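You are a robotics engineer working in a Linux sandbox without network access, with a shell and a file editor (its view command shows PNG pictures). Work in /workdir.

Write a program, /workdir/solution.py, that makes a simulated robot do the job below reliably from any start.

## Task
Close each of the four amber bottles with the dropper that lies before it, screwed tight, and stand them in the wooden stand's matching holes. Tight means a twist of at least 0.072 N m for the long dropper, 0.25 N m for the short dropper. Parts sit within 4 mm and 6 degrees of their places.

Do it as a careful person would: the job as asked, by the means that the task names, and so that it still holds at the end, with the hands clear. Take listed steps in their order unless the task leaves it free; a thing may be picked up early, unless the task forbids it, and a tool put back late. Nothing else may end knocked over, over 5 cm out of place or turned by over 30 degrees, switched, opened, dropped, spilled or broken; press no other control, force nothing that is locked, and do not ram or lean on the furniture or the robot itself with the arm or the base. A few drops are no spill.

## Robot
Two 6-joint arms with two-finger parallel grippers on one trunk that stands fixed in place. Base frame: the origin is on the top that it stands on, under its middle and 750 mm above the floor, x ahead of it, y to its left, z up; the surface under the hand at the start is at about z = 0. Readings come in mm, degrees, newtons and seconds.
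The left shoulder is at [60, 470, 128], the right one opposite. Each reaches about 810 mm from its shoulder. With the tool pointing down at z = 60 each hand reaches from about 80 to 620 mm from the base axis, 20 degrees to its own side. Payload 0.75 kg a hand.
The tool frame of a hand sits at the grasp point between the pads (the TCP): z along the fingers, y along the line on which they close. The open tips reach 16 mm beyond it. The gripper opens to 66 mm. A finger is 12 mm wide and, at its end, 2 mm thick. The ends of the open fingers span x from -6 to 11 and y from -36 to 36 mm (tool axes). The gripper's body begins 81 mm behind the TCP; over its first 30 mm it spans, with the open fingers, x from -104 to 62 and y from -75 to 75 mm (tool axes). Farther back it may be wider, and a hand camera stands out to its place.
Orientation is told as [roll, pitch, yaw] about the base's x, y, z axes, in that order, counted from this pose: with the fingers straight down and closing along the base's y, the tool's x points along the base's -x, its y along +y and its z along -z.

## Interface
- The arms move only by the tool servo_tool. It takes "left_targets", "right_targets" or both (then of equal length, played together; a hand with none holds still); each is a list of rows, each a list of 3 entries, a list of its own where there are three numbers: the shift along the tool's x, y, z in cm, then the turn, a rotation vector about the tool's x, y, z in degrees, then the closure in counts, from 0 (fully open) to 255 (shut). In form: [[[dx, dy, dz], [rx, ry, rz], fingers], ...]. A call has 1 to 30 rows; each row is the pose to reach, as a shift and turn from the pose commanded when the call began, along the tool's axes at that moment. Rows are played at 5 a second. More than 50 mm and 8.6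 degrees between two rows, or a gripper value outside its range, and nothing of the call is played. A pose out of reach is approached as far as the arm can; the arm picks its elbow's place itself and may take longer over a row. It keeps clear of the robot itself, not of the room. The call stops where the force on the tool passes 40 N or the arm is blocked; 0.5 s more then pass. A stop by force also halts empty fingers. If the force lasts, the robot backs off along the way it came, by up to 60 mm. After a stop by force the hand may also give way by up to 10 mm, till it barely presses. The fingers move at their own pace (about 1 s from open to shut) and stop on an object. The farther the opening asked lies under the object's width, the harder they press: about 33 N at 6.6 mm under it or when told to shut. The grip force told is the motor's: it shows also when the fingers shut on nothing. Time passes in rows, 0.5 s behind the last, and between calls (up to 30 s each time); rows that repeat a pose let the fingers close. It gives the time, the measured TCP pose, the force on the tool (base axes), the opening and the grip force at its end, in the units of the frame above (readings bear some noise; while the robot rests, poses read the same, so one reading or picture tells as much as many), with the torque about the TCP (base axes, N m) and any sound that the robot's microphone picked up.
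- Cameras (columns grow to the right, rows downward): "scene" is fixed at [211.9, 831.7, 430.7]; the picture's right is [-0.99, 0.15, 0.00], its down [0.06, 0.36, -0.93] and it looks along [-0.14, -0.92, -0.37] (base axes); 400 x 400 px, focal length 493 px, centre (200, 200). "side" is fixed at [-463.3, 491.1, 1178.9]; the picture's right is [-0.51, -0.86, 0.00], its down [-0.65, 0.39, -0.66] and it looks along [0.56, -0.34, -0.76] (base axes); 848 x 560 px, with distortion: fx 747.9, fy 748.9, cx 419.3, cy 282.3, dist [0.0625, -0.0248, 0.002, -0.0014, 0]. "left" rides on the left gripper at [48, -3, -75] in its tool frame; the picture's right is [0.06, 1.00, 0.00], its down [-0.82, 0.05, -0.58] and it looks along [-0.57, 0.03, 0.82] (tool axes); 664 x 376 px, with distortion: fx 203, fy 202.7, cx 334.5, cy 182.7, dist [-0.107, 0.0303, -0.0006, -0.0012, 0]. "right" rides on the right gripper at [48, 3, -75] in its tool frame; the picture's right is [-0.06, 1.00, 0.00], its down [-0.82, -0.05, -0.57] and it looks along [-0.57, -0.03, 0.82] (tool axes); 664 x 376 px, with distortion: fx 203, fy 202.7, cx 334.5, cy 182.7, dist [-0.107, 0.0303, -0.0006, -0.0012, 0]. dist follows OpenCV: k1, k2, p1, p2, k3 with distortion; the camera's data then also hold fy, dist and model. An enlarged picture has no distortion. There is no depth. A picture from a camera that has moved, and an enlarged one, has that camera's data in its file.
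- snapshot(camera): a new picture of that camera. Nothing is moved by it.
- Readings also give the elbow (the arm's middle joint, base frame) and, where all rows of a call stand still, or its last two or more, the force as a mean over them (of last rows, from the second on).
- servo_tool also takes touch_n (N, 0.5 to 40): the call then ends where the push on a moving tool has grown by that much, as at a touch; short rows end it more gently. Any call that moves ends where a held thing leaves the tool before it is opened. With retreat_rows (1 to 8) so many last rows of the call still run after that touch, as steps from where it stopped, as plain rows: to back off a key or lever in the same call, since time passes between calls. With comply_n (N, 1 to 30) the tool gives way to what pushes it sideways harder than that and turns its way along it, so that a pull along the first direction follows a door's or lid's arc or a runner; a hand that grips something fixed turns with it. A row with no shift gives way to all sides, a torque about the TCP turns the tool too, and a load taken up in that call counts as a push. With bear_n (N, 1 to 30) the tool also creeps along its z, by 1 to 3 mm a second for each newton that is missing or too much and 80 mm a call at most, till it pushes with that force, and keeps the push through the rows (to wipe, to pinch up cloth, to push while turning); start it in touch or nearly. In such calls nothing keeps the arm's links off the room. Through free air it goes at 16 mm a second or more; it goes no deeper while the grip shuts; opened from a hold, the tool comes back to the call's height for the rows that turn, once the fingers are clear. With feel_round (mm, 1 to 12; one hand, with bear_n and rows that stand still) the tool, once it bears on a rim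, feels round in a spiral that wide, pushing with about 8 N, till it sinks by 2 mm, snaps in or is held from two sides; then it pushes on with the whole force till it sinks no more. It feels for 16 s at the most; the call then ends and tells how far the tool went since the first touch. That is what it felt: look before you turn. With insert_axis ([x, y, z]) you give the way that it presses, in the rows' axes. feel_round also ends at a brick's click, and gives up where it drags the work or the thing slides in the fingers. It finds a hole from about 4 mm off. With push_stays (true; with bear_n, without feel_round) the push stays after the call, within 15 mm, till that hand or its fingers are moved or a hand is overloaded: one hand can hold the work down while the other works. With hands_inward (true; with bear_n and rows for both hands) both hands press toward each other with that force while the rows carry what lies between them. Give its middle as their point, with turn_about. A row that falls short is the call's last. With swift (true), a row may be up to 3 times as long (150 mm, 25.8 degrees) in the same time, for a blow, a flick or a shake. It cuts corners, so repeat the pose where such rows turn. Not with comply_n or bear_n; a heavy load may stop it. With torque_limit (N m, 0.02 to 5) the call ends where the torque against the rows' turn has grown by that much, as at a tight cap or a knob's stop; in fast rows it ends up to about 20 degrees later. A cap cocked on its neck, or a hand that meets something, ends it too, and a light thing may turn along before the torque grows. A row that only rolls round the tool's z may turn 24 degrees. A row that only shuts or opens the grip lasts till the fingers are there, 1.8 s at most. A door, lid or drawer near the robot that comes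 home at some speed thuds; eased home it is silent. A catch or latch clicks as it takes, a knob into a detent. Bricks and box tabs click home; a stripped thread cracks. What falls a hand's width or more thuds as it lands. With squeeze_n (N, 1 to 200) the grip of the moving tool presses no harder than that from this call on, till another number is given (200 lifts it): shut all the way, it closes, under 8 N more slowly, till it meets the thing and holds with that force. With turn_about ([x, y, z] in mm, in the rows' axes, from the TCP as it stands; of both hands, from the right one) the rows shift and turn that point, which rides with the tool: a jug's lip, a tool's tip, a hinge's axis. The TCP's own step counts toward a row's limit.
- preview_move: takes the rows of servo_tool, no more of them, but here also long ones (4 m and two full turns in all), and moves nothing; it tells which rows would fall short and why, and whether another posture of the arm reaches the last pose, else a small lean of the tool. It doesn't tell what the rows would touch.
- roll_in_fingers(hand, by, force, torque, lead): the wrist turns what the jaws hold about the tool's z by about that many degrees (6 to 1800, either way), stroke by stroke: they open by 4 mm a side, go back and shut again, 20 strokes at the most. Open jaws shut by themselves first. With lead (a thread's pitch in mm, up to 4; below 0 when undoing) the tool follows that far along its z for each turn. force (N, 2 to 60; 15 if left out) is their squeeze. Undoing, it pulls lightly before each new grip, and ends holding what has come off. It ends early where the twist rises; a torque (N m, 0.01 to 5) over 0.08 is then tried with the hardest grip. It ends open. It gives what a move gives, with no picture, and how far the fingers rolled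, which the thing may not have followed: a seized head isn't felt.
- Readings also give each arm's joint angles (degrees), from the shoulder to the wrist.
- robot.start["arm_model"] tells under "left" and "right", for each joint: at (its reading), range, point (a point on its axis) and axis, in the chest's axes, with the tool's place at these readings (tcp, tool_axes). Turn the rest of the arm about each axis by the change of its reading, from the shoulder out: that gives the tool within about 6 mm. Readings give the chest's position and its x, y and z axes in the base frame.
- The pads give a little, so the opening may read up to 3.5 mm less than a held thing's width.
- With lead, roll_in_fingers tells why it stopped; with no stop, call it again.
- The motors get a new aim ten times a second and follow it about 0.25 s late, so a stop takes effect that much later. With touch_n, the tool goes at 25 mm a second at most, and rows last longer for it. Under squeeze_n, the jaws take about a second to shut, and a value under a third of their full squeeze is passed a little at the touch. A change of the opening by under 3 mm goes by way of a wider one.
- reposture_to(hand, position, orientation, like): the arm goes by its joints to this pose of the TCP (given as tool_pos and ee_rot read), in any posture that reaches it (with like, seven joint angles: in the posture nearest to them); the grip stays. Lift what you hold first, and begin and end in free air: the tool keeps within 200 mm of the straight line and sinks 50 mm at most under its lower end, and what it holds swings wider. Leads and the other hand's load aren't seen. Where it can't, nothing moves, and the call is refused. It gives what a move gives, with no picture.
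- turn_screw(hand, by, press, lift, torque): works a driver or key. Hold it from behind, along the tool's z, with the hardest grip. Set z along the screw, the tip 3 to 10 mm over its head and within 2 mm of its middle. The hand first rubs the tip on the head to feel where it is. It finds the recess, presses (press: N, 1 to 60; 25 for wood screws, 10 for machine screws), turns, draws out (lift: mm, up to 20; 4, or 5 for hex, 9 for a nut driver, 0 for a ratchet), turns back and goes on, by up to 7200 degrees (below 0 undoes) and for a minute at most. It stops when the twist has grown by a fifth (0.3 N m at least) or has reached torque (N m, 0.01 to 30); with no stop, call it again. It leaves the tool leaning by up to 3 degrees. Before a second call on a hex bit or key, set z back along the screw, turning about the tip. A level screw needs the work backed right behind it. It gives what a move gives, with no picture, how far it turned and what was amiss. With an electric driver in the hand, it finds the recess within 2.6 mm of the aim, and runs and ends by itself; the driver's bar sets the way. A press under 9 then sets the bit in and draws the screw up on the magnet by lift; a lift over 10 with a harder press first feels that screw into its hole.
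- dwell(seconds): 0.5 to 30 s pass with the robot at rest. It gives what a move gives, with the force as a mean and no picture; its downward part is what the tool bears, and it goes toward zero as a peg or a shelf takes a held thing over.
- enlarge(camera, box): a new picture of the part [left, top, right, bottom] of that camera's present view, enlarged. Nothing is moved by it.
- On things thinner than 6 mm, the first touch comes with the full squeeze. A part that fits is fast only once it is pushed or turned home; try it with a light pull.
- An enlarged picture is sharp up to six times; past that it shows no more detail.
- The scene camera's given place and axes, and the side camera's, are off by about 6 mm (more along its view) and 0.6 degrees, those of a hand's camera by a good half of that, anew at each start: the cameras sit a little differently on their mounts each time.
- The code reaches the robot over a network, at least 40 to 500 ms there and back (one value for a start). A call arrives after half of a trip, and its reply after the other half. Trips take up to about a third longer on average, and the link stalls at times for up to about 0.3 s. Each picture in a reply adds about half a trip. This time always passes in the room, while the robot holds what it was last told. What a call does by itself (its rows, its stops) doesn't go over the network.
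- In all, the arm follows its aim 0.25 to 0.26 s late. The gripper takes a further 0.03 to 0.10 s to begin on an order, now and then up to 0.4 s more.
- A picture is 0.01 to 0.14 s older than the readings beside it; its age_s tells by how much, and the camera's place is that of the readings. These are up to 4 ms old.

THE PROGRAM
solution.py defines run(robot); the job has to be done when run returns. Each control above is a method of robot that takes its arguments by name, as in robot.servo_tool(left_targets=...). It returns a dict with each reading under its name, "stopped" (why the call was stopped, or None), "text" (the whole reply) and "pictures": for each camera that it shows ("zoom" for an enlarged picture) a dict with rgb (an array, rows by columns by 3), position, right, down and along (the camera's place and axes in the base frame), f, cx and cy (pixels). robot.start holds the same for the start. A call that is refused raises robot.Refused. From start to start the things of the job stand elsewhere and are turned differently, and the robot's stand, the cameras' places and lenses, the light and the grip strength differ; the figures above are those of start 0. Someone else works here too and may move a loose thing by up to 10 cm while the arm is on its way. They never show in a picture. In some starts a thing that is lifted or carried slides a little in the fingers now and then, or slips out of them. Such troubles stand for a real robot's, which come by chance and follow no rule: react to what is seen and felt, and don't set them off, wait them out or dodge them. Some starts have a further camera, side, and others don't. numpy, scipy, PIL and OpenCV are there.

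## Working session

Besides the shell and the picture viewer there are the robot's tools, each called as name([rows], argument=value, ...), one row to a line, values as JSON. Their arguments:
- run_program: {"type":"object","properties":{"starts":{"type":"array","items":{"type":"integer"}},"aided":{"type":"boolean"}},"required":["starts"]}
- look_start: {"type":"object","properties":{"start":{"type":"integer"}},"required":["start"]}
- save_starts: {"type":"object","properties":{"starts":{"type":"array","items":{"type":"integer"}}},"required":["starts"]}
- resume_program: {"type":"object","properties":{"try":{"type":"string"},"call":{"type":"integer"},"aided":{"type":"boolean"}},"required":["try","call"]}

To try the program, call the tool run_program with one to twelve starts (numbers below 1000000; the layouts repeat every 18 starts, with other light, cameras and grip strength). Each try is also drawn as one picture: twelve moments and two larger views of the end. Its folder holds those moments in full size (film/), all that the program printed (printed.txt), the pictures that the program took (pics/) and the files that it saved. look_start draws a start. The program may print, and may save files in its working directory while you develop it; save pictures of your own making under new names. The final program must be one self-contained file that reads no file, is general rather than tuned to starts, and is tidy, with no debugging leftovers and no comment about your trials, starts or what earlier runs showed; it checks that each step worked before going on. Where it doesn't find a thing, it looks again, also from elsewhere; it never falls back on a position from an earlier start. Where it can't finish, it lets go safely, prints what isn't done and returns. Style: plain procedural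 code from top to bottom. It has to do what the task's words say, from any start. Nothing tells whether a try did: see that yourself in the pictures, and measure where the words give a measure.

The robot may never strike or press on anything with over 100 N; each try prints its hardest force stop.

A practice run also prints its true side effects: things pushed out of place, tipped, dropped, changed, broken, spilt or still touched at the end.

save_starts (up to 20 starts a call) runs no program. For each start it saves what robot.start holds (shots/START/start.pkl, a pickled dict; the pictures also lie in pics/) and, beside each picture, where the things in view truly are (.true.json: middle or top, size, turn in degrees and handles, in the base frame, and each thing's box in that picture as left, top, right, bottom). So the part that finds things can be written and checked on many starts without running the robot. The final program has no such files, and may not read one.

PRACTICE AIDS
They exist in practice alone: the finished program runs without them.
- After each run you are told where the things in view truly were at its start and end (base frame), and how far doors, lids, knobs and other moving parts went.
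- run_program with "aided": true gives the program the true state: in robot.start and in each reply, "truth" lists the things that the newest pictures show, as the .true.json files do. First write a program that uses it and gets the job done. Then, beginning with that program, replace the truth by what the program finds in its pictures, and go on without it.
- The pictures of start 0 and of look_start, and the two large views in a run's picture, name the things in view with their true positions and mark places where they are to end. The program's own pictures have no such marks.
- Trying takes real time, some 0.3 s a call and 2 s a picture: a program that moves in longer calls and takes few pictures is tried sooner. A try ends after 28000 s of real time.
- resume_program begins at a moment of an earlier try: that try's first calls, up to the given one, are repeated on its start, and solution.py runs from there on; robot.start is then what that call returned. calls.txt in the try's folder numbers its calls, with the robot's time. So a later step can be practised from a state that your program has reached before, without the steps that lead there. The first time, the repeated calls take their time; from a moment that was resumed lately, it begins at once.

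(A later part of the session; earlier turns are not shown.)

View /workdir/pics/m1.png

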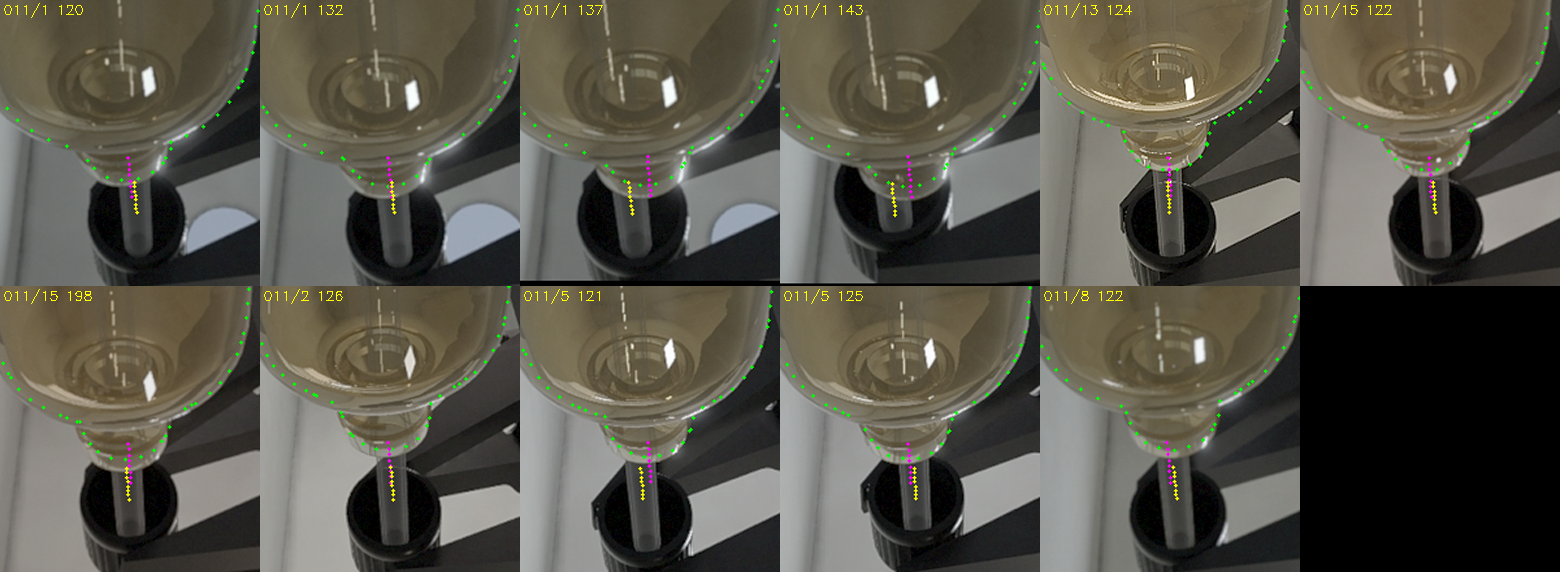

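```bash
cd /workdir && wc -l src/*.py dev/*.py && cat src/p1.py src/p2.py
```

```text
   203 src/p1.py
   419 src/p2.py
   230 src/p3.py
   219 src/p4.py
   356 src/p5.py
    11 dev/a2.py
    38 dev/a3.py
    17 dev/a4.py
    24 dev/a5.py
    19 dev/a6.py
    17 dev/a7.py
    18 dev/a8.py
    41 dev/a9.py
    89 dev/base.py
     6 dev/dump.py
    21 dev/e2.py
    37 dev/e3.py
    43 dev/e4.py
    20 dev/grab.py
    16 dev/lag.py
    10 dev/lag2.py
    13 dev/lay.py
    15 dev/lay2.py
    14 dev/mont.py
    38 dev/off.py
    29 dev/order_views.py
    32 dev/prof.py
     8 dev/replay.py
    20 dev/show.py
    52 dev/sim_views.py
  1490 dev/sol_010.py
  1545 dev/sol_011.py
     9 dev/sub.py
    29 dev/t1.py
    13 dev/t2.py
    13 dev/t3.py
   115 dev/vis.py
    91 dev/wrap.py
    29 dev/x1.py
    26 dev/x2.py
  5435 total
"""Closes four dropper bottles and stands them in their wooden stand.

Two hands cannot both reach a small bottle on the table, so each one is closed in the air: the
worker hand gives it to the holder hand, fetches the dropper, sets it in and screws it tight.
Poses are 4x4 matrices in the base frame; lengths are in mm and angles in degrees.
"""
from types import SimpleNamespace

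import cv2
import numpy as np
from numpy.linalg import inv, norm
from scipy.ndimage import gaussian_filter1d, map_coordinates
from scipy.optimize import least_squares
from scipy.spatial.transform import Rotation

X, Y, Z = np.eye(3)
DOWN = np.diag([-1.0, 1.0, -1.0])

# The arm. Joints: waist, shoulder, elbow, forearm roll, wrist, hand roll.
UPPER_ARM, FOREARM, HAND = 305.9, 300.0, 199.7
LOWEST = np.array([-170, -85, 12, -168, 20, -170])
HIGHEST = np.array([170, 76, 150, 168, 122, 170])
SLACK = np.array([0.1, 0.5, 0.35, 0.11, 0.11, 0.14])  # how far friction keeps a joint behind its aim
OPEN, TIPS = 66.0, 16.0

world = SimpleNamespace()


class Trouble(Exception):
    """A step did not work."""


# ---------------------------------------------------------------- geometry

def unit(vectors):
    return vectors / (norm(vectors, axis=-1, keepdims=True) + 1e-12)


def turn(vector):
    return cv2.Rodrigues(np.radians(np.array(vector, float)))[0]


def turn_of(axes):
    return Rotation.from_matrix(axes).as_rotvec(degrees=True)


def frame(place, axes=np.eye(3)):
    pose = np.eye(4)
    pose[:3, :3], pose[:3, 3] = axes, place
    return pose


def carry(pose, points):
    return np.asarray(points) @ pose[:3, :3].T + pose[:3, 3]


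def raised(pose, height):
    return frame(height * Z) @ pose


def bearing(vector):
    return np.degrees(np.arctan2(vector[1], vector[0]))


def angle_between(a, b):
    return np.degrees(np.arctan2(norm(np.cross(a, b)), a @ b))


def pointing(azimuth, pitch=90, roll=0):
    """Tool axes that point along an azimuth, `pitch` below the horizontal."""
    return turn(azimuth * Z) @ turn((90 + pitch) * Y) @ turn(roll * Z)


def forward(arm, q):
    """The TCP's pose at joint angles q."""
    waist, forearm = turn(q[0] * Z), turn((q[1] + q[2]) * Y)
    wrist = arm.shoulder + waist @ (UPPER_ARM * turn(q[1] * Y)[:, 2] + FOREARM * forearm[:, 2])
    axes = waist @ forearm @ turn(q[3] * Z) @ turn(q[4] * Y) @ turn(q[5] * Z)
    return frame(wrist + HAND * axes[:, 2], axes)


def joints_for(arm, pose):
    """The joint angles of a pose, with the elbow up and the wrist bent forward."""
    wrist = pose[:3, 3] - HAND * pose[:3, 2] - arm.shoulder
    cosine = (wrist @ wrist - UPPER_ARM ** 2 - FOREARM ** 2) / (2 * UPPER_ARM * FOREARM)
    elbow = np.arccos(np.clip(cosine, -1, 1))
    shoulder = (np.arctan2(norm(wrist[:2]), wrist[2])
                - np.arctan2(FOREARM * np.sin(elbow), UPPER_ARM + FOREARM * np.cos(elbow)))
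    rest = (turn(bearing(wrist) * Z) @ turn(np.degrees(shoulder + elbow) * Y)).T @ pose[:3, :3]
    return np.array([bearing(wrist), np.degrees(shoulder), np.degrees(elbow), bearing(rest[:, 2]),
                     angle_between(rest[:, 2], Z), bearing([-rest[2, 0], rest[2, 1]])])


def within_reach(arm, pose, margin=0):
    q = joints_for(arm, pose) - arm.offset
    return bool(np.all((q > LOWEST + margin) & (q < HIGHEST - margin)))


# ---------------------------------------------------------------- moving

def note(reply):
    """Keeps the readings of a reply."""
    for arm in world.arms:
        axes = Rotation.from_euler('xyz', reply[arm.name + '_ee_rot'], degrees=True).as_matrix()
        arm.read = joints_for(arm, frame(reply[arm.name + '_tool_pos'], axes @ DOWN))
        arm.width = reply[arm.name + '_gripper_width']
    return reply


def servo(arm, rows, **options):
    """Plays rows of (shift, turn) from the pose commanded last. Checks that nothing held was lost."""
    rows = [[(np.array(shift) / 10).tolist(), np.array(swivel, float).tolist(), arm.grip] for shift, swivel in rows]
    reply = note(world.robot.servo_tool(**{arm.name + '_targets': rows}, **options))
    if reply['stopped']:
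        arm.side = np.zeros(6)
    for hand in world.arms:
        if hand.load and hand.width < 8:
            lost, hand.load = hand.load, None
            lost.pose, lost.missing = tool(hand) @ hand.hold, other(hand).load is not lost
            raise Trouble(f'the {hand.name} hand lost the {lost.name}')
    return reply


def other(arm):
    return world.arms[arm is world.arms[0]]


def tool(arm):
    """Where the TCP truly is: the readings, corrected by the calibration."""
    return forward(arm, arm.read + arm.offset)


def steps_between(a, b, stride):
    shift, swivel = norm(b[:3, 3] - a[:3, 3]), norm(turn_of(a[:3, :3].T @ b[:3, :3]))
    return int(max(shift / stride, swivel / 7.5)) + 1


def play(arm, path):
    """Leads the arm through a list of joint angles, aiming each joint ahead by its slack."""
    while path:
        q, side = arm.read, arm.side
        aim = q + SLACK * side
        back, rows = inv(forward(arm, aim)), []
        while path and len(rows) < 22:
            goal, path = path[0] - arm.offset, path[1:]
            side = np.clip(side + (goal - q) / 0.04, -1, 1)
            q, last, aim = goal, aim, goal + SLACK * side
            count = steps_between(forward(arm, last), forward(arm, aim), 45)
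            for between in np.linspace(last, aim, count + 1)[1:]:
                step = back @ forward(arm, between)
                rows.append((step[:3, 3], turn_of(step[:3, :3])))
        arm.side = side
        if servo(arm, rows + rows[-1:] * (0 if path else 2))['stopped']:
            raise Trouble(f'the {arm.name} arm was stopped')


def glide(arm, pose, stride=30):
    """Moves the TCP along a straight line, `stride` mm a row. Tells how far short of the pose it ends."""
    start = tool(arm)
    shift, swivel = pose[:3, 3] - start[:3, 3], turn_of(pose[:3, :3] @ start[:3, :3].T)
    parts = np.linspace(0, 1, steps_between(start, pose, stride) + 1)[1:]
    poses = [frame(start[:3, 3] + part * shift, turn(part * swivel) @ start[:3, :3]) for part in parts]
    play(arm, [joints_for(arm, between) for between in poses])
    return norm(tool(arm)[:3, 3] - pose[:3, 3])


def joint_path(arm, start, end):
    count = 1
    while True:
        path = list(np.linspace(start, end, count + 1))
        poses = [forward(arm, q) for q in path]
        if all(steps_between(a, b, 36) == 1 for a, b in zip(poses, poses[1:])):
            return path[1:]
        count += 1 + count // 8


def swing(arm, *poses):
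    """Moves through free air joint by joint, by way of the given poses."""
    stops = [arm.read + arm.offset] + [joints_for(arm, pose) for pose in poses]
    play(arm, [q for a, b in zip(stops, stops[1:]) for q in joint_path(arm, a, b)])
    if norm(tool(arm)[:3, 3] - poses[-1][:3, 3]) > 20:
        raise Trouble(f'the {arm.name} arm was held up on its way')


def settle(arm, pose, tolerance=1.0):
    """Works off what friction has left of a move in free air."""
    for _ in range(3):
        error = inv(tool(arm)) @ pose
        if norm(error[:3, 3]) < tolerance and norm(turn_of(error[:3, :3])) < 0.6 * tolerance:
            return
        glide(arm, pose)


def roll(arm, angle, pace=23, press=0, **options):
    """Rolls the hand to an angle of its last joint, `pace` degrees a row, pressed `press` mm ahead."""
    parts = np.linspace(0, angle - arm.read[5], int(abs(angle - arm.read[5]) / pace) + 2)
    return servo(arm, [(press * Z, part * Z) for part in parts], **options)


def fingers(arm, opening, squeeze=200):
    """Sets the fingers' opening; 0 shuts them on what is between them."""
    arm.grip = max(int(round(255 * (1 - opening / OPEN))), 0)
    servo(arm, np.zeros((2, 2, 3)), squeeze_n=squeeze)


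# ---------------------------------------------------------------- shapes

def bottle_outline(radius, height, heel, shoulder_height, shoulder_width):
    """Radius over height of a dropper bottle, from its foot to its lip."""
    arc = np.radians(np.linspace(0, 90, 5))
    foot = np.c_[radius - heel + heel * np.sin(arc), heel - heel * np.cos(arc)]
    shoulder = np.c_[radius - shoulder_width + shoulder_width * np.cos(arc),
                     height - 18.3 - shoulder_height + shoulder_height * np.sin(arc)]
    neck = np.array([[9.7, -16.3], [9.7, -14.3], [8.7, -13.3], [8.7, -2.5], [7.9, 0], [0, 0]])
    return np.vstack([[0, 0], foot, shoulder, neck + [0, height]])


# A shape's z is its axis. A bottle starts at its foot, a dropper's cap at the collar's open end.
SHAPES = {
    'large': bottle_outline(21, 111, 4.5, 11, 11),
    'slim': bottle_outline(12.4, 58, 2.5, 4.5, 4),
    'squat': bottle_outline(14, 56.5, 2.5, 6, 5.5),
    'cap': np.array([[0, 0], [9.7, 0], [10.3, 0.7], [10.3, 15.7], [9.7, 16.7], [7.7, 16.9], [7.5, 18.5],
                     [5.05, 19.3], [5.05, 25.5], [5.9, 32], [5.9, 35.5], [5.2, 38], [3, 39.3], [0, 39.6]]),
}
COLLAR = 16.6
RESTING, SCREWED = 9.5, 13  # how far the collar reaches down over the lip
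STEM_RADIUS, SHORT_STEM, LONG_STEM = 3.1, 36, 89.5
# The stand, from the middle of its underside: its half sizes and height, and its holes along x.
STAND = np.array([107, 32, 24])
HOLES = [('large', 75.5, 22.05), ('slim', 23.2, 13.3), ('squat', -27, 15.15), ('squat', -77, 15.15)]
HOLE_FLOOR = 6


def height_of(kind):
    return SHAPES[kind][-1, 1]


def radius_of(kind):
    return SHAPES[kind][:, 0].max()


def contour(kind, eye):
    """Points and normals of a shape's outer contour as seen from `eye`, all in the shape's frame."""
    r, z = SHAPES[kind].T
    length = np.hypot(np.diff(r), np.diff(z))
    out, up = np.diff(z) / length, -np.diff(r) / length
    away, rows = norm(eye[:2]) + 1e-6, []
    for i in range(len(length)):
        cosine = (out[i] * r[i] - up[i] * (eye[2] - z[i])) / (out[i] * away + 1e-9)
        if abs(cosine) < 1:
            count = int(length[i]) + 1
            for part in (np.arange(count) + 0.5) / count:
                rows += [[r[i] + part * (r[i + 1] - r[i]), z[i] + part * (z[i + 1] - z[i]),
                          sign * np.arccos(cosine), out[i], up[i]] for sign in (-1, 1)]
        if i and out[i - 1] * up[i] > up[i - 1] * out[i]:
            for angle in np.linspace(-np.pi, np.pi, int(6.3 * r[i]) + 4, endpoint=False):
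                a, b = (out[k] * (away * np.cos(angle) - r[i]) + up[k] * (eye[2] - z[i]) for k in (i - 1, i))
                if a * b < 0:
                    part = a / (a - b)
                    rows.append([r[i], z[i], angle, out[i - 1] + part * (out[i] - out[i - 1]),
                                 up[i - 1] + part * (up[i] - up[i - 1])])
    radius, height, angle, outward, upward = np.array(rows).T
    angle = angle + np.arctan2(eye[1], eye[0])
    points = np.c_[radius * np.cos(angle), radius * np.sin(angle), height]
    normals = unit(np.c_[outward * np.cos(angle), outward * np.sin(angle), upward])
    rays = ((points + 0.3 * normals)[:, None]
            + unit(points - eye)[:, None] * np.linspace(-z[-1], z[-1], 161)[:, None])
    free = np.all(norm(rays[..., :2], axis=2) >= np.interp(rays[..., 2], z, r, 0, 0), axis=1)
    return points[free], normals[free]


# ---------------------------------------------------------------- pictures
< truncated lines 334-404 >
...ge, spots[:, None] + normals[:, None] * steps[:, None])
    fall, steps = values[:, :-14] - values[:, 14:], steps[7:-7]
    slope = np.maximum(-np.gradient(values, axis=1)[:, 7:-7], 0)
    merit = fall * np.sqrt(gaussian_filter1d(slope, 1.5, axis=1)) * np.exp(-0.2 * (steps / reach) ** 2)
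    best = merit.argmax(axis=1)
    weights = slope ** 2 * (np.abs(steps - steps[best][:, None]) <= 2) + 1e-12
    return (weights * steps).sum(axis=1) / weights.sum(axis=1), fall[np.arange(len(best)), best]


def robust_fit(misses, spread, start, scale):
    """The parameters that make `misses` small, ignoring outliers; `spread` is their prior about 0."""
    x = np.array(start, float)
    for width in (4, 4, 2, 2, 2):
        miss = misses(x) / scale
        slopes = np.array([misses(x + step) / scale - miss for step in 0.01 * np.eye(len(x))]).T / 0.01
        weighted = slopes.T / (1 + (miss / width) ** 2) / 9
        x -= np.linalg.solve(weighted @ slopes + np.diag(spread ** -2.0), weighted @ miss + x / spread ** 2)
    return x


def silhouette(view, kind, pose, scale):
    angles = np.linspace(0, 2 * np.pi, 24, endpoint=False)
    rings = [pixels(view, carry(pose, np.c_[r * np.cos(angles), r * np.sin(angles), np.full(24, z)]))
             for r, z in SHAPES[kind]]
    mask = np.zeros(np.round(np.array(view.bright.shape) * scale).astype(int), np.float32)
    for a, b in zip(rings, rings[1:]):
        corners = np.clip(np.vstack([a, b]) * scale * 8, -1e5, 1e5).astype(np.int32)
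        cv2.fillConvexPoly(mask, cv2.convexHull(corners), 1.0, shift=3)
    return mask


def slide_onto(view, kind, pose, span):
    """The shift, up to `span` mm, that lays a shape best over its likeness in the picture; its score."""
    depth = carry(inv(view.pose) @ pose, height_of(kind) / 2 * Z)[2]
    pad = int(span * view.f / max(depth, 30) / 4) + 1
    image = cv2.resize(cover(view, kind), None, fx=0.25, fy=0.25, interpolation=cv2.INTER_AREA) - 0.5
    mask = silhouette(view, kind, pose, 0.25)
    scores = cv2.matchTemplate(np.pad(image.astype(np.float32), pad),
                               2 * mask - cv2.dilate(mask, np.ones((7, 7))), cv2.TM_CCORR)
    _, score, _, spot = cv2.minMaxLoc(scores)
    return view.pose[:3, :2] @ (np.array(spot) - pad) * 4 * depth / view.f, score


def fit_shape(view, kind, guess, spread, pivot=None, span=0):
    """Lays a shape's contour on the picture. Gives its pose and the share of the contour that fits.

    `spread` tells how far the guess may be off: along the shape's x, y and z at the height
    `pivot` on its axis, and in its tilt about x and y.
    """
    pivot = (height_of(kind) / 2 if pivot is None else pivot) * Z
    spread, image = np.r_[spread, 0.4], cover(view, kind)
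    if kind == 'cap':
        gloss = 2 * int(2 * view.f / norm(guess[:3, 3] - view.pose[:3, 3])) + 1
        image = cv2.morphologyEx(-np.log(view.bright + 0.1 * view.arm.table_bright), cv2.MORPH_CLOSE,
                                 cv2.getStructuringElement(cv2.MORPH_ELLIPSE, (gloss, gloss)))

    def placed(x):
        return guess @ frame(pivot + x[:3], turn([x[3], x[4], 0])) @ frame(-pivot)

    x = np.zeros(6)
    if span:
        x[:3] = guess[:3, :3].T @ slide_onto(view, kind, guess, span)[0]
    for reach in (24, 16, 10, 6, 4, 3):
        pose = placed(x)
        points, normals = contour(kind, (inv(pose) @ view.pose)[:3, 3])
        spots = pixels(view, carry(pose, points - x[5] * normals))
        ways = unit((normals @ pose[:3, :3].T @ view.pose[:3, :3])[:, :2])
        offsets, falls = find_edges(image, spots, ways, reach)
        edges = spots + ways * offsets[:, None]
        seen = (falls > 0.3) & in_picture(view, edges)

        def misses(x):
            return ((pixels(view, carry(placed(x), points - x[5] * normals)) - edges) * ways).sum(axis=1)[seen]

        x = robust_fit(misses, spread, x, max(0.7, reach / 6))
    distance = norm(placed(x)[:3, 3] - view.pose[:3, 3])
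    return placed(x), np.sum(np.abs(misses(x)) < max(1.5, 0.45 * view.f / distance)) / len(points)


def stem_contrast(view, cap, start, end):
    """How clearly a glass stem shows along a lying cap's axis between two distances from its collar."""
    along, across = np.meshgrid(np.arange(start, end, 0.5), np.arange(-12, 12, 0.2), indexing='ij')
    best = 0
    for swerve in np.radians(np.arange(-3, 3.1, 0.5)):
        spots = pixels(view, carry(cap, np.stack([0 * along, across + swerve * along, -along], axis=-1)))
        strip = np.log(sample(view.bright, spots) + 5)
        detail = np.median(gaussian_filter1d(strip, 1) - gaussian_filter1d(strip, 8), axis=0)
        best = max(best, np.std(detail[np.abs(across[0]) < STEM_RADIUS + 1.5]))
    return best


def fit_stem(view, ends, swerve, reach):
    """Shifts two points on a held stem sideways onto the light bar that it makes in the picture.

    The first may move by `reach` mm, the second by `swerve` more. Gives them and the bar's clearness.
    """
    across = unit(np.cross(ends[1] - ends[0], ends[0] - view.pose[:3, 3]))
    parts, offsets = np.linspace(0, 1, 50), np.arange(-30, 30.1, 0.1)
    line = np.linspace(*ends, 50)[:, None] + offsets[:, None] * across

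    def shade(aside):
        return np.log(sample(view.bright, pixels(view, line + aside * across)) + 0.05 * view.arm.table_bright)

    steps = [np.tanh(3 * (shade(side * (STEM_RADIUS - 0.4)) - shade(side * (STEM_RADIUS + 0.4)))) for side in (-1, 1)]
    left, right = (np.maximum(step, -0.7 * step) for step in steps)
    bar = (left + right - 0.5 * np.abs(left - right)) / 2
    shifts = np.array([[first, first + more] for first in np.arange(-reach, reach + 0.1, 0.2)
                       for more in np.arange(-swerve, swerve + 0.1, 0.2)])
    columns = np.round((shifts @ [1 - parts, parts] + 30) / 0.1).astype(int)
    scores = bar[np.arange(50), columns].mean(axis=1)
    weights = np.maximum(scores - 0.9 * scores.max(), 0) + 1e-12
    return ends + (weights @ shifts / weights.sum())[:, None] * across, scores.max()


def place_stand(view, around):
    """The stand's rough pose in a picture, by its lit top with the dark holes in it."""
    grid = np.mgrid[-260:260:2, -260:260:2].transpose(2, 1, 0) + around[:2]
    spots = pixels(view, np.dstack([grid, np.full(grid.shape[:2], STAND[2])]))
    wood, bright = (sample(wooden(view) * 1.0, spots) > 0.5) & in_picture(view, spots), sample(view.bright, spots)
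    if wood.sum() < 700:
        return None
    top = (wood & (bright > 0.65 * np.percentile(bright[wood], 75))).astype(np.float32)
    best = (0, None)
    for azimuth in range(0, 360, 4):
        x, y = (np.mgrid[-124:125:2, -124:125:2].transpose(2, 1, 0) @ turn(azimuth * Z)[:2, :2]).transpose(2, 0, 1)
        beyond = np.maximum(np.abs(x) - STAND[0], np.abs(y) - STAND[1])
        template = np.where(beyond < 0, 1, np.where(beyond < 12, -0.5, 0))
        for _, place, radius in HOLES:
            template[np.hypot(x - place, y) < radius] = -1
        _, score, _, (i, k) = cv2.minMaxLoc(cv2.matchTemplate(top, template.astype(np.float32), cv2.TM_CCORR))
        if score > best[0]:
            best = score, frame(np.r_[grid[k + 62, i + 62], 0], turn(azimuth * Z))
    return best[1]


def fit_stand(view, guess):
    """Lays the stand's contour and hole rims on the picture. Gives its pose and the length that fits."""
    corners = np.array([[x, y, z] for x in (-1, 1) for y in (-1, 1) for z in (0, 1)]) * STAND
    hull = corners[cv2.convexHull(pixels(view, carry(guess, corners)).astype(np.float32), returnPoints=False)[:, 0]]
    sides = [np.linspace(a, b, int(norm(b - a) / 2))[1:-1] for a, b in zip(hull, np.roll(hull, -1, axis=0))]
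    rims = [np.c_[place + radius * np.cos(angles), radius * np.sin(angles), np.full(len(angles), STAND[2] - 1.5)]
            for _, place, radius in HOLES for angles in [np.arange(0, 2 * np.pi, 1 / radius)]]
    points = np.vstack(sides + rims)
    ahead = points + 0.01 * np.vstack([np.gradient(line, axis=0) for line in sides + rims])
    inside = np.vstack([np.tile(STAND[2] / 2 * Z, (len(line), 1)) for line in sides]
                       + [np.tile(line.mean(axis=0), (len(line), 1)) for line in rims])
    is_rim = np.arange(len(points)) >= sum(len(line) for line in sides)
    tint = np.clip((view.red - view.arm.table_red) / 0.14, 0, 1)

    def placed(x):
        return frame(x[:3]) @ guess @ frame(np.zeros(3), turn(x[3] * Z))

    x = np.zeros(4)
    for reach in (24, 16, 10, 6, 4, 3):
        spots = pixels(view, carry(placed(x), points))
        ways = unit(pixels(view, carry(placed(x), ahead)) - spots) @ [[0, 1], [-1, 0]]
        ways *= np.sign((ways * (spots - pixels(view, carry(placed(x), inside)))).sum(axis=1))[:, None]
        offsets, falls = np.where(is_rim, find_edges(-np.log(view.bright + 8), spots, ways, reach),
                                  find_edges(tint, spots, ways, reach))
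        edges = spots + ways * offsets[:, None]
        seen = (falls > 0.3) & in_picture(view, edges)

        def misses(x):
            return ((pixels(view, carry(placed(x), points)) - edges) * ways).sum(axis=1)[seen]

        x = robust_fit(misses, np.array([8, 8, 2.5, 4]), x, max(0.7, reach / 6))
    return placed(x), np.sum(np.abs(misses(x)) < 2)


def blobs(view):
    """Amber and black patches on the table that could be bottles or caps."""
    found = []
    for kind in ('squat', 'cap'):
        count, labels = cv2.connectedComponents((cover(view, kind) > 0.5).astype(np.uint8))
        for label in range(1, count):
            rows, columns = np.nonzero(labels == label)
            spots = np.c_[columns, rows]
            local = carry(inv(view.pose), on_level(view, spots.mean(axis=0), 20))
            area = len(rows) * local[2] ** 3 / norm(local) / view.f ** 2
            family = 'cap' if kind == 'cap' else 'large' if area > 1750 else 'small'
            level, least, most = PATCHES[family]
            place = on_level(view, spots.mean(axis=0), level)
            if (len(rows) > 20 and least < area < most and norm(local) < 700 and in_picture(view, spots, 0).all()
                    and -30 < place[0] < 540 and -280 < place[1] < 640
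                    and (kind == 'cap' or np.mean(wooden(view)[rows, columns]) < 0.5)):
                found.append(SimpleNamespace(family=family, view=view, spot=spots.mean(axis=0), place=place))
    return found


# ---------------------------------------------------------------- calibration

def finger_edges(width):
    """Points on the fingertips' contour in the tool frame, and the contour's direction at each."""
    points, ways = [], []
    for side in (-1, 1):
        y = side * width / 2
        for a, b in (([4.65, y, TIPS], [-4.65, y, TIPS]), ([-4.65, y, TIPS], [-8.1, y, TIPS - 20]),
                     ([7.1, y + side * 11.3, TIPS - 14], [4.65, y + side * 3.8, TIPS])):
            points += list(np.linspace(a, b, 14)[1:-1])
            ways += [side * np.subtract(b, a)] * 12
    return np.array(points), np.array(ways)


def locate_camera(arm, views):
    """Finds where the camera sits on the hand from pictures of the open fingertips."""
    points, ways = finger_edges(arm.width)

    def mount(x):
        return frame(x[:3] + TIPS * Z, turn(x[3:])) @ frame(-TIPS * Z)

    x = np.zeros(6)
    for view in views:
        view.pose = arm.told_mount
    for reach in (30, 20, 12, 8, 5, 3):
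        found = []
        for view in views:
            spots = pixels(view, carry(inv(mount(x)), points))
            normals = unit(pixels(view, carry(inv(mount(x)), points + 0.01 * ways)) - spots) @ [[0, 1], [-1, 0]]
            offsets, falls = find_edges(-np.log(view.bright + 8), spots, normals, reach)
            seen = (falls > 0.15) & in_picture(view, spots)
            found.append((view, spots + normals * offsets[:, None], normals, seen))

        def misses(x):
            return np.concatenate([((pixels(view, carry(inv(mount(x)), points)) - edges) * normals).sum(axis=1)[seen]
                                   for view, edges, normals, seen in found])

        x = robust_fit(misses, np.array([6, 6, 6, 0.4, 0.4, 0.4]), x, max(0.5, reach / 8))
    dbg('fingers', x, np.sum(np.abs(misses(x)) < 1.5) / len(points) / len(views))
    if np.sum(np.abs(misses(x)) < 1.5) < 0.4 * len(points) * len(views):
        raise Trouble(f'the {arm.name} camera does not show its fingertips clearly')
    arm.mount = arm.rough_mount = mount(x) @ arm.told_mount


def match(found, marks):
    """Adds each patch to the mark that it shows, allowing for a common shift, or makes it a new mark."""
    def pairs(shift):
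        near = sorted((norm((blob.place + shift - mark.place)[:2]), i, k) for i, blob in enumerate(found)
                      for k, mark in enumerate(marks) if blob.family == mark.family)
        chosen = {}
        for gap, i, k in near:
            if gap < 32 and i not in chosen and all(k != other for other, _ in chosen.values()):
                chosen[i] = k, gap
        return chosen

    shifts = [np.zeros(3)] + [mark.place - blob.place for blob in found for mark in marks
                              if blob.family == mark.family and norm((mark.place - blob.place)[:2]) < 90]
    best = pairs(max(shifts, key=lambda shift: sum(1 - gap / 50 for _, gap in pairs(shift).values())
                     - norm(shift[:2]) / 100))
    for i, blob in enumerate(found):
        if i in best:
            marks[best[i][0]].blobs.append(blob)
        else:
            marks.append(SimpleNamespace(family=blob.family, place=blob.place, blobs=[blob]))


def adjust(marks):
    """Fits the joints' offsets, the cameras' mounts and the marks' places to all sightings."""
    spread = np.tile([1.5, 1.2, 1.2, 3, 2, 4, 0.6, 0.6, 0.6, 0.4, 0.4, 0.4], 2)
    views = list({id(blob.view): blob.view for mark in marks for blob in mark.blobs}.values())
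    levels = np.array([PATCHES[mark.family][0] for mark in marks])

    def errors(x):
        for arm, part in zip(world.arms, x[:24].reshape(2, 12)):
            arm.fitted, arm.offset = part, part[:6]
            arm.mount = frame(part[6:9] + TIPS * Z, turn(part[9:])) @ frame(-TIPS * Z) @ arm.rough_mount
        for view in views:
            view.pose = forward(view.arm, view.read + view.arm.offset) @ view.arm.mount
        misses = []
        for mark, place in zip(marks, x[24:].reshape(-1, 3)):
            mark.place = place
            for blob in mark.blobs:
                distance = norm(place - blob.view.pose[:3, 3])
                miss = (pixels(blob.view, place) - blob.spot) * distance / blob.view.f
                miss /= (1 + distance / 400) * (4 if mark.family == 'large' else 1)
                misses.append(miss / (1 + miss @ miss / 6) ** 0.35)
        return np.r_[np.ravel(misses), x[:24] / spread, (x[26::3] - levels) / 1.5]

    start = np.r_[world.arms[0].fitted, world.arms[1].fitted, np.ravel([mark.place for mark in marks])]
    errors(least_squares(errors, start, max_nfev=8).x)
```

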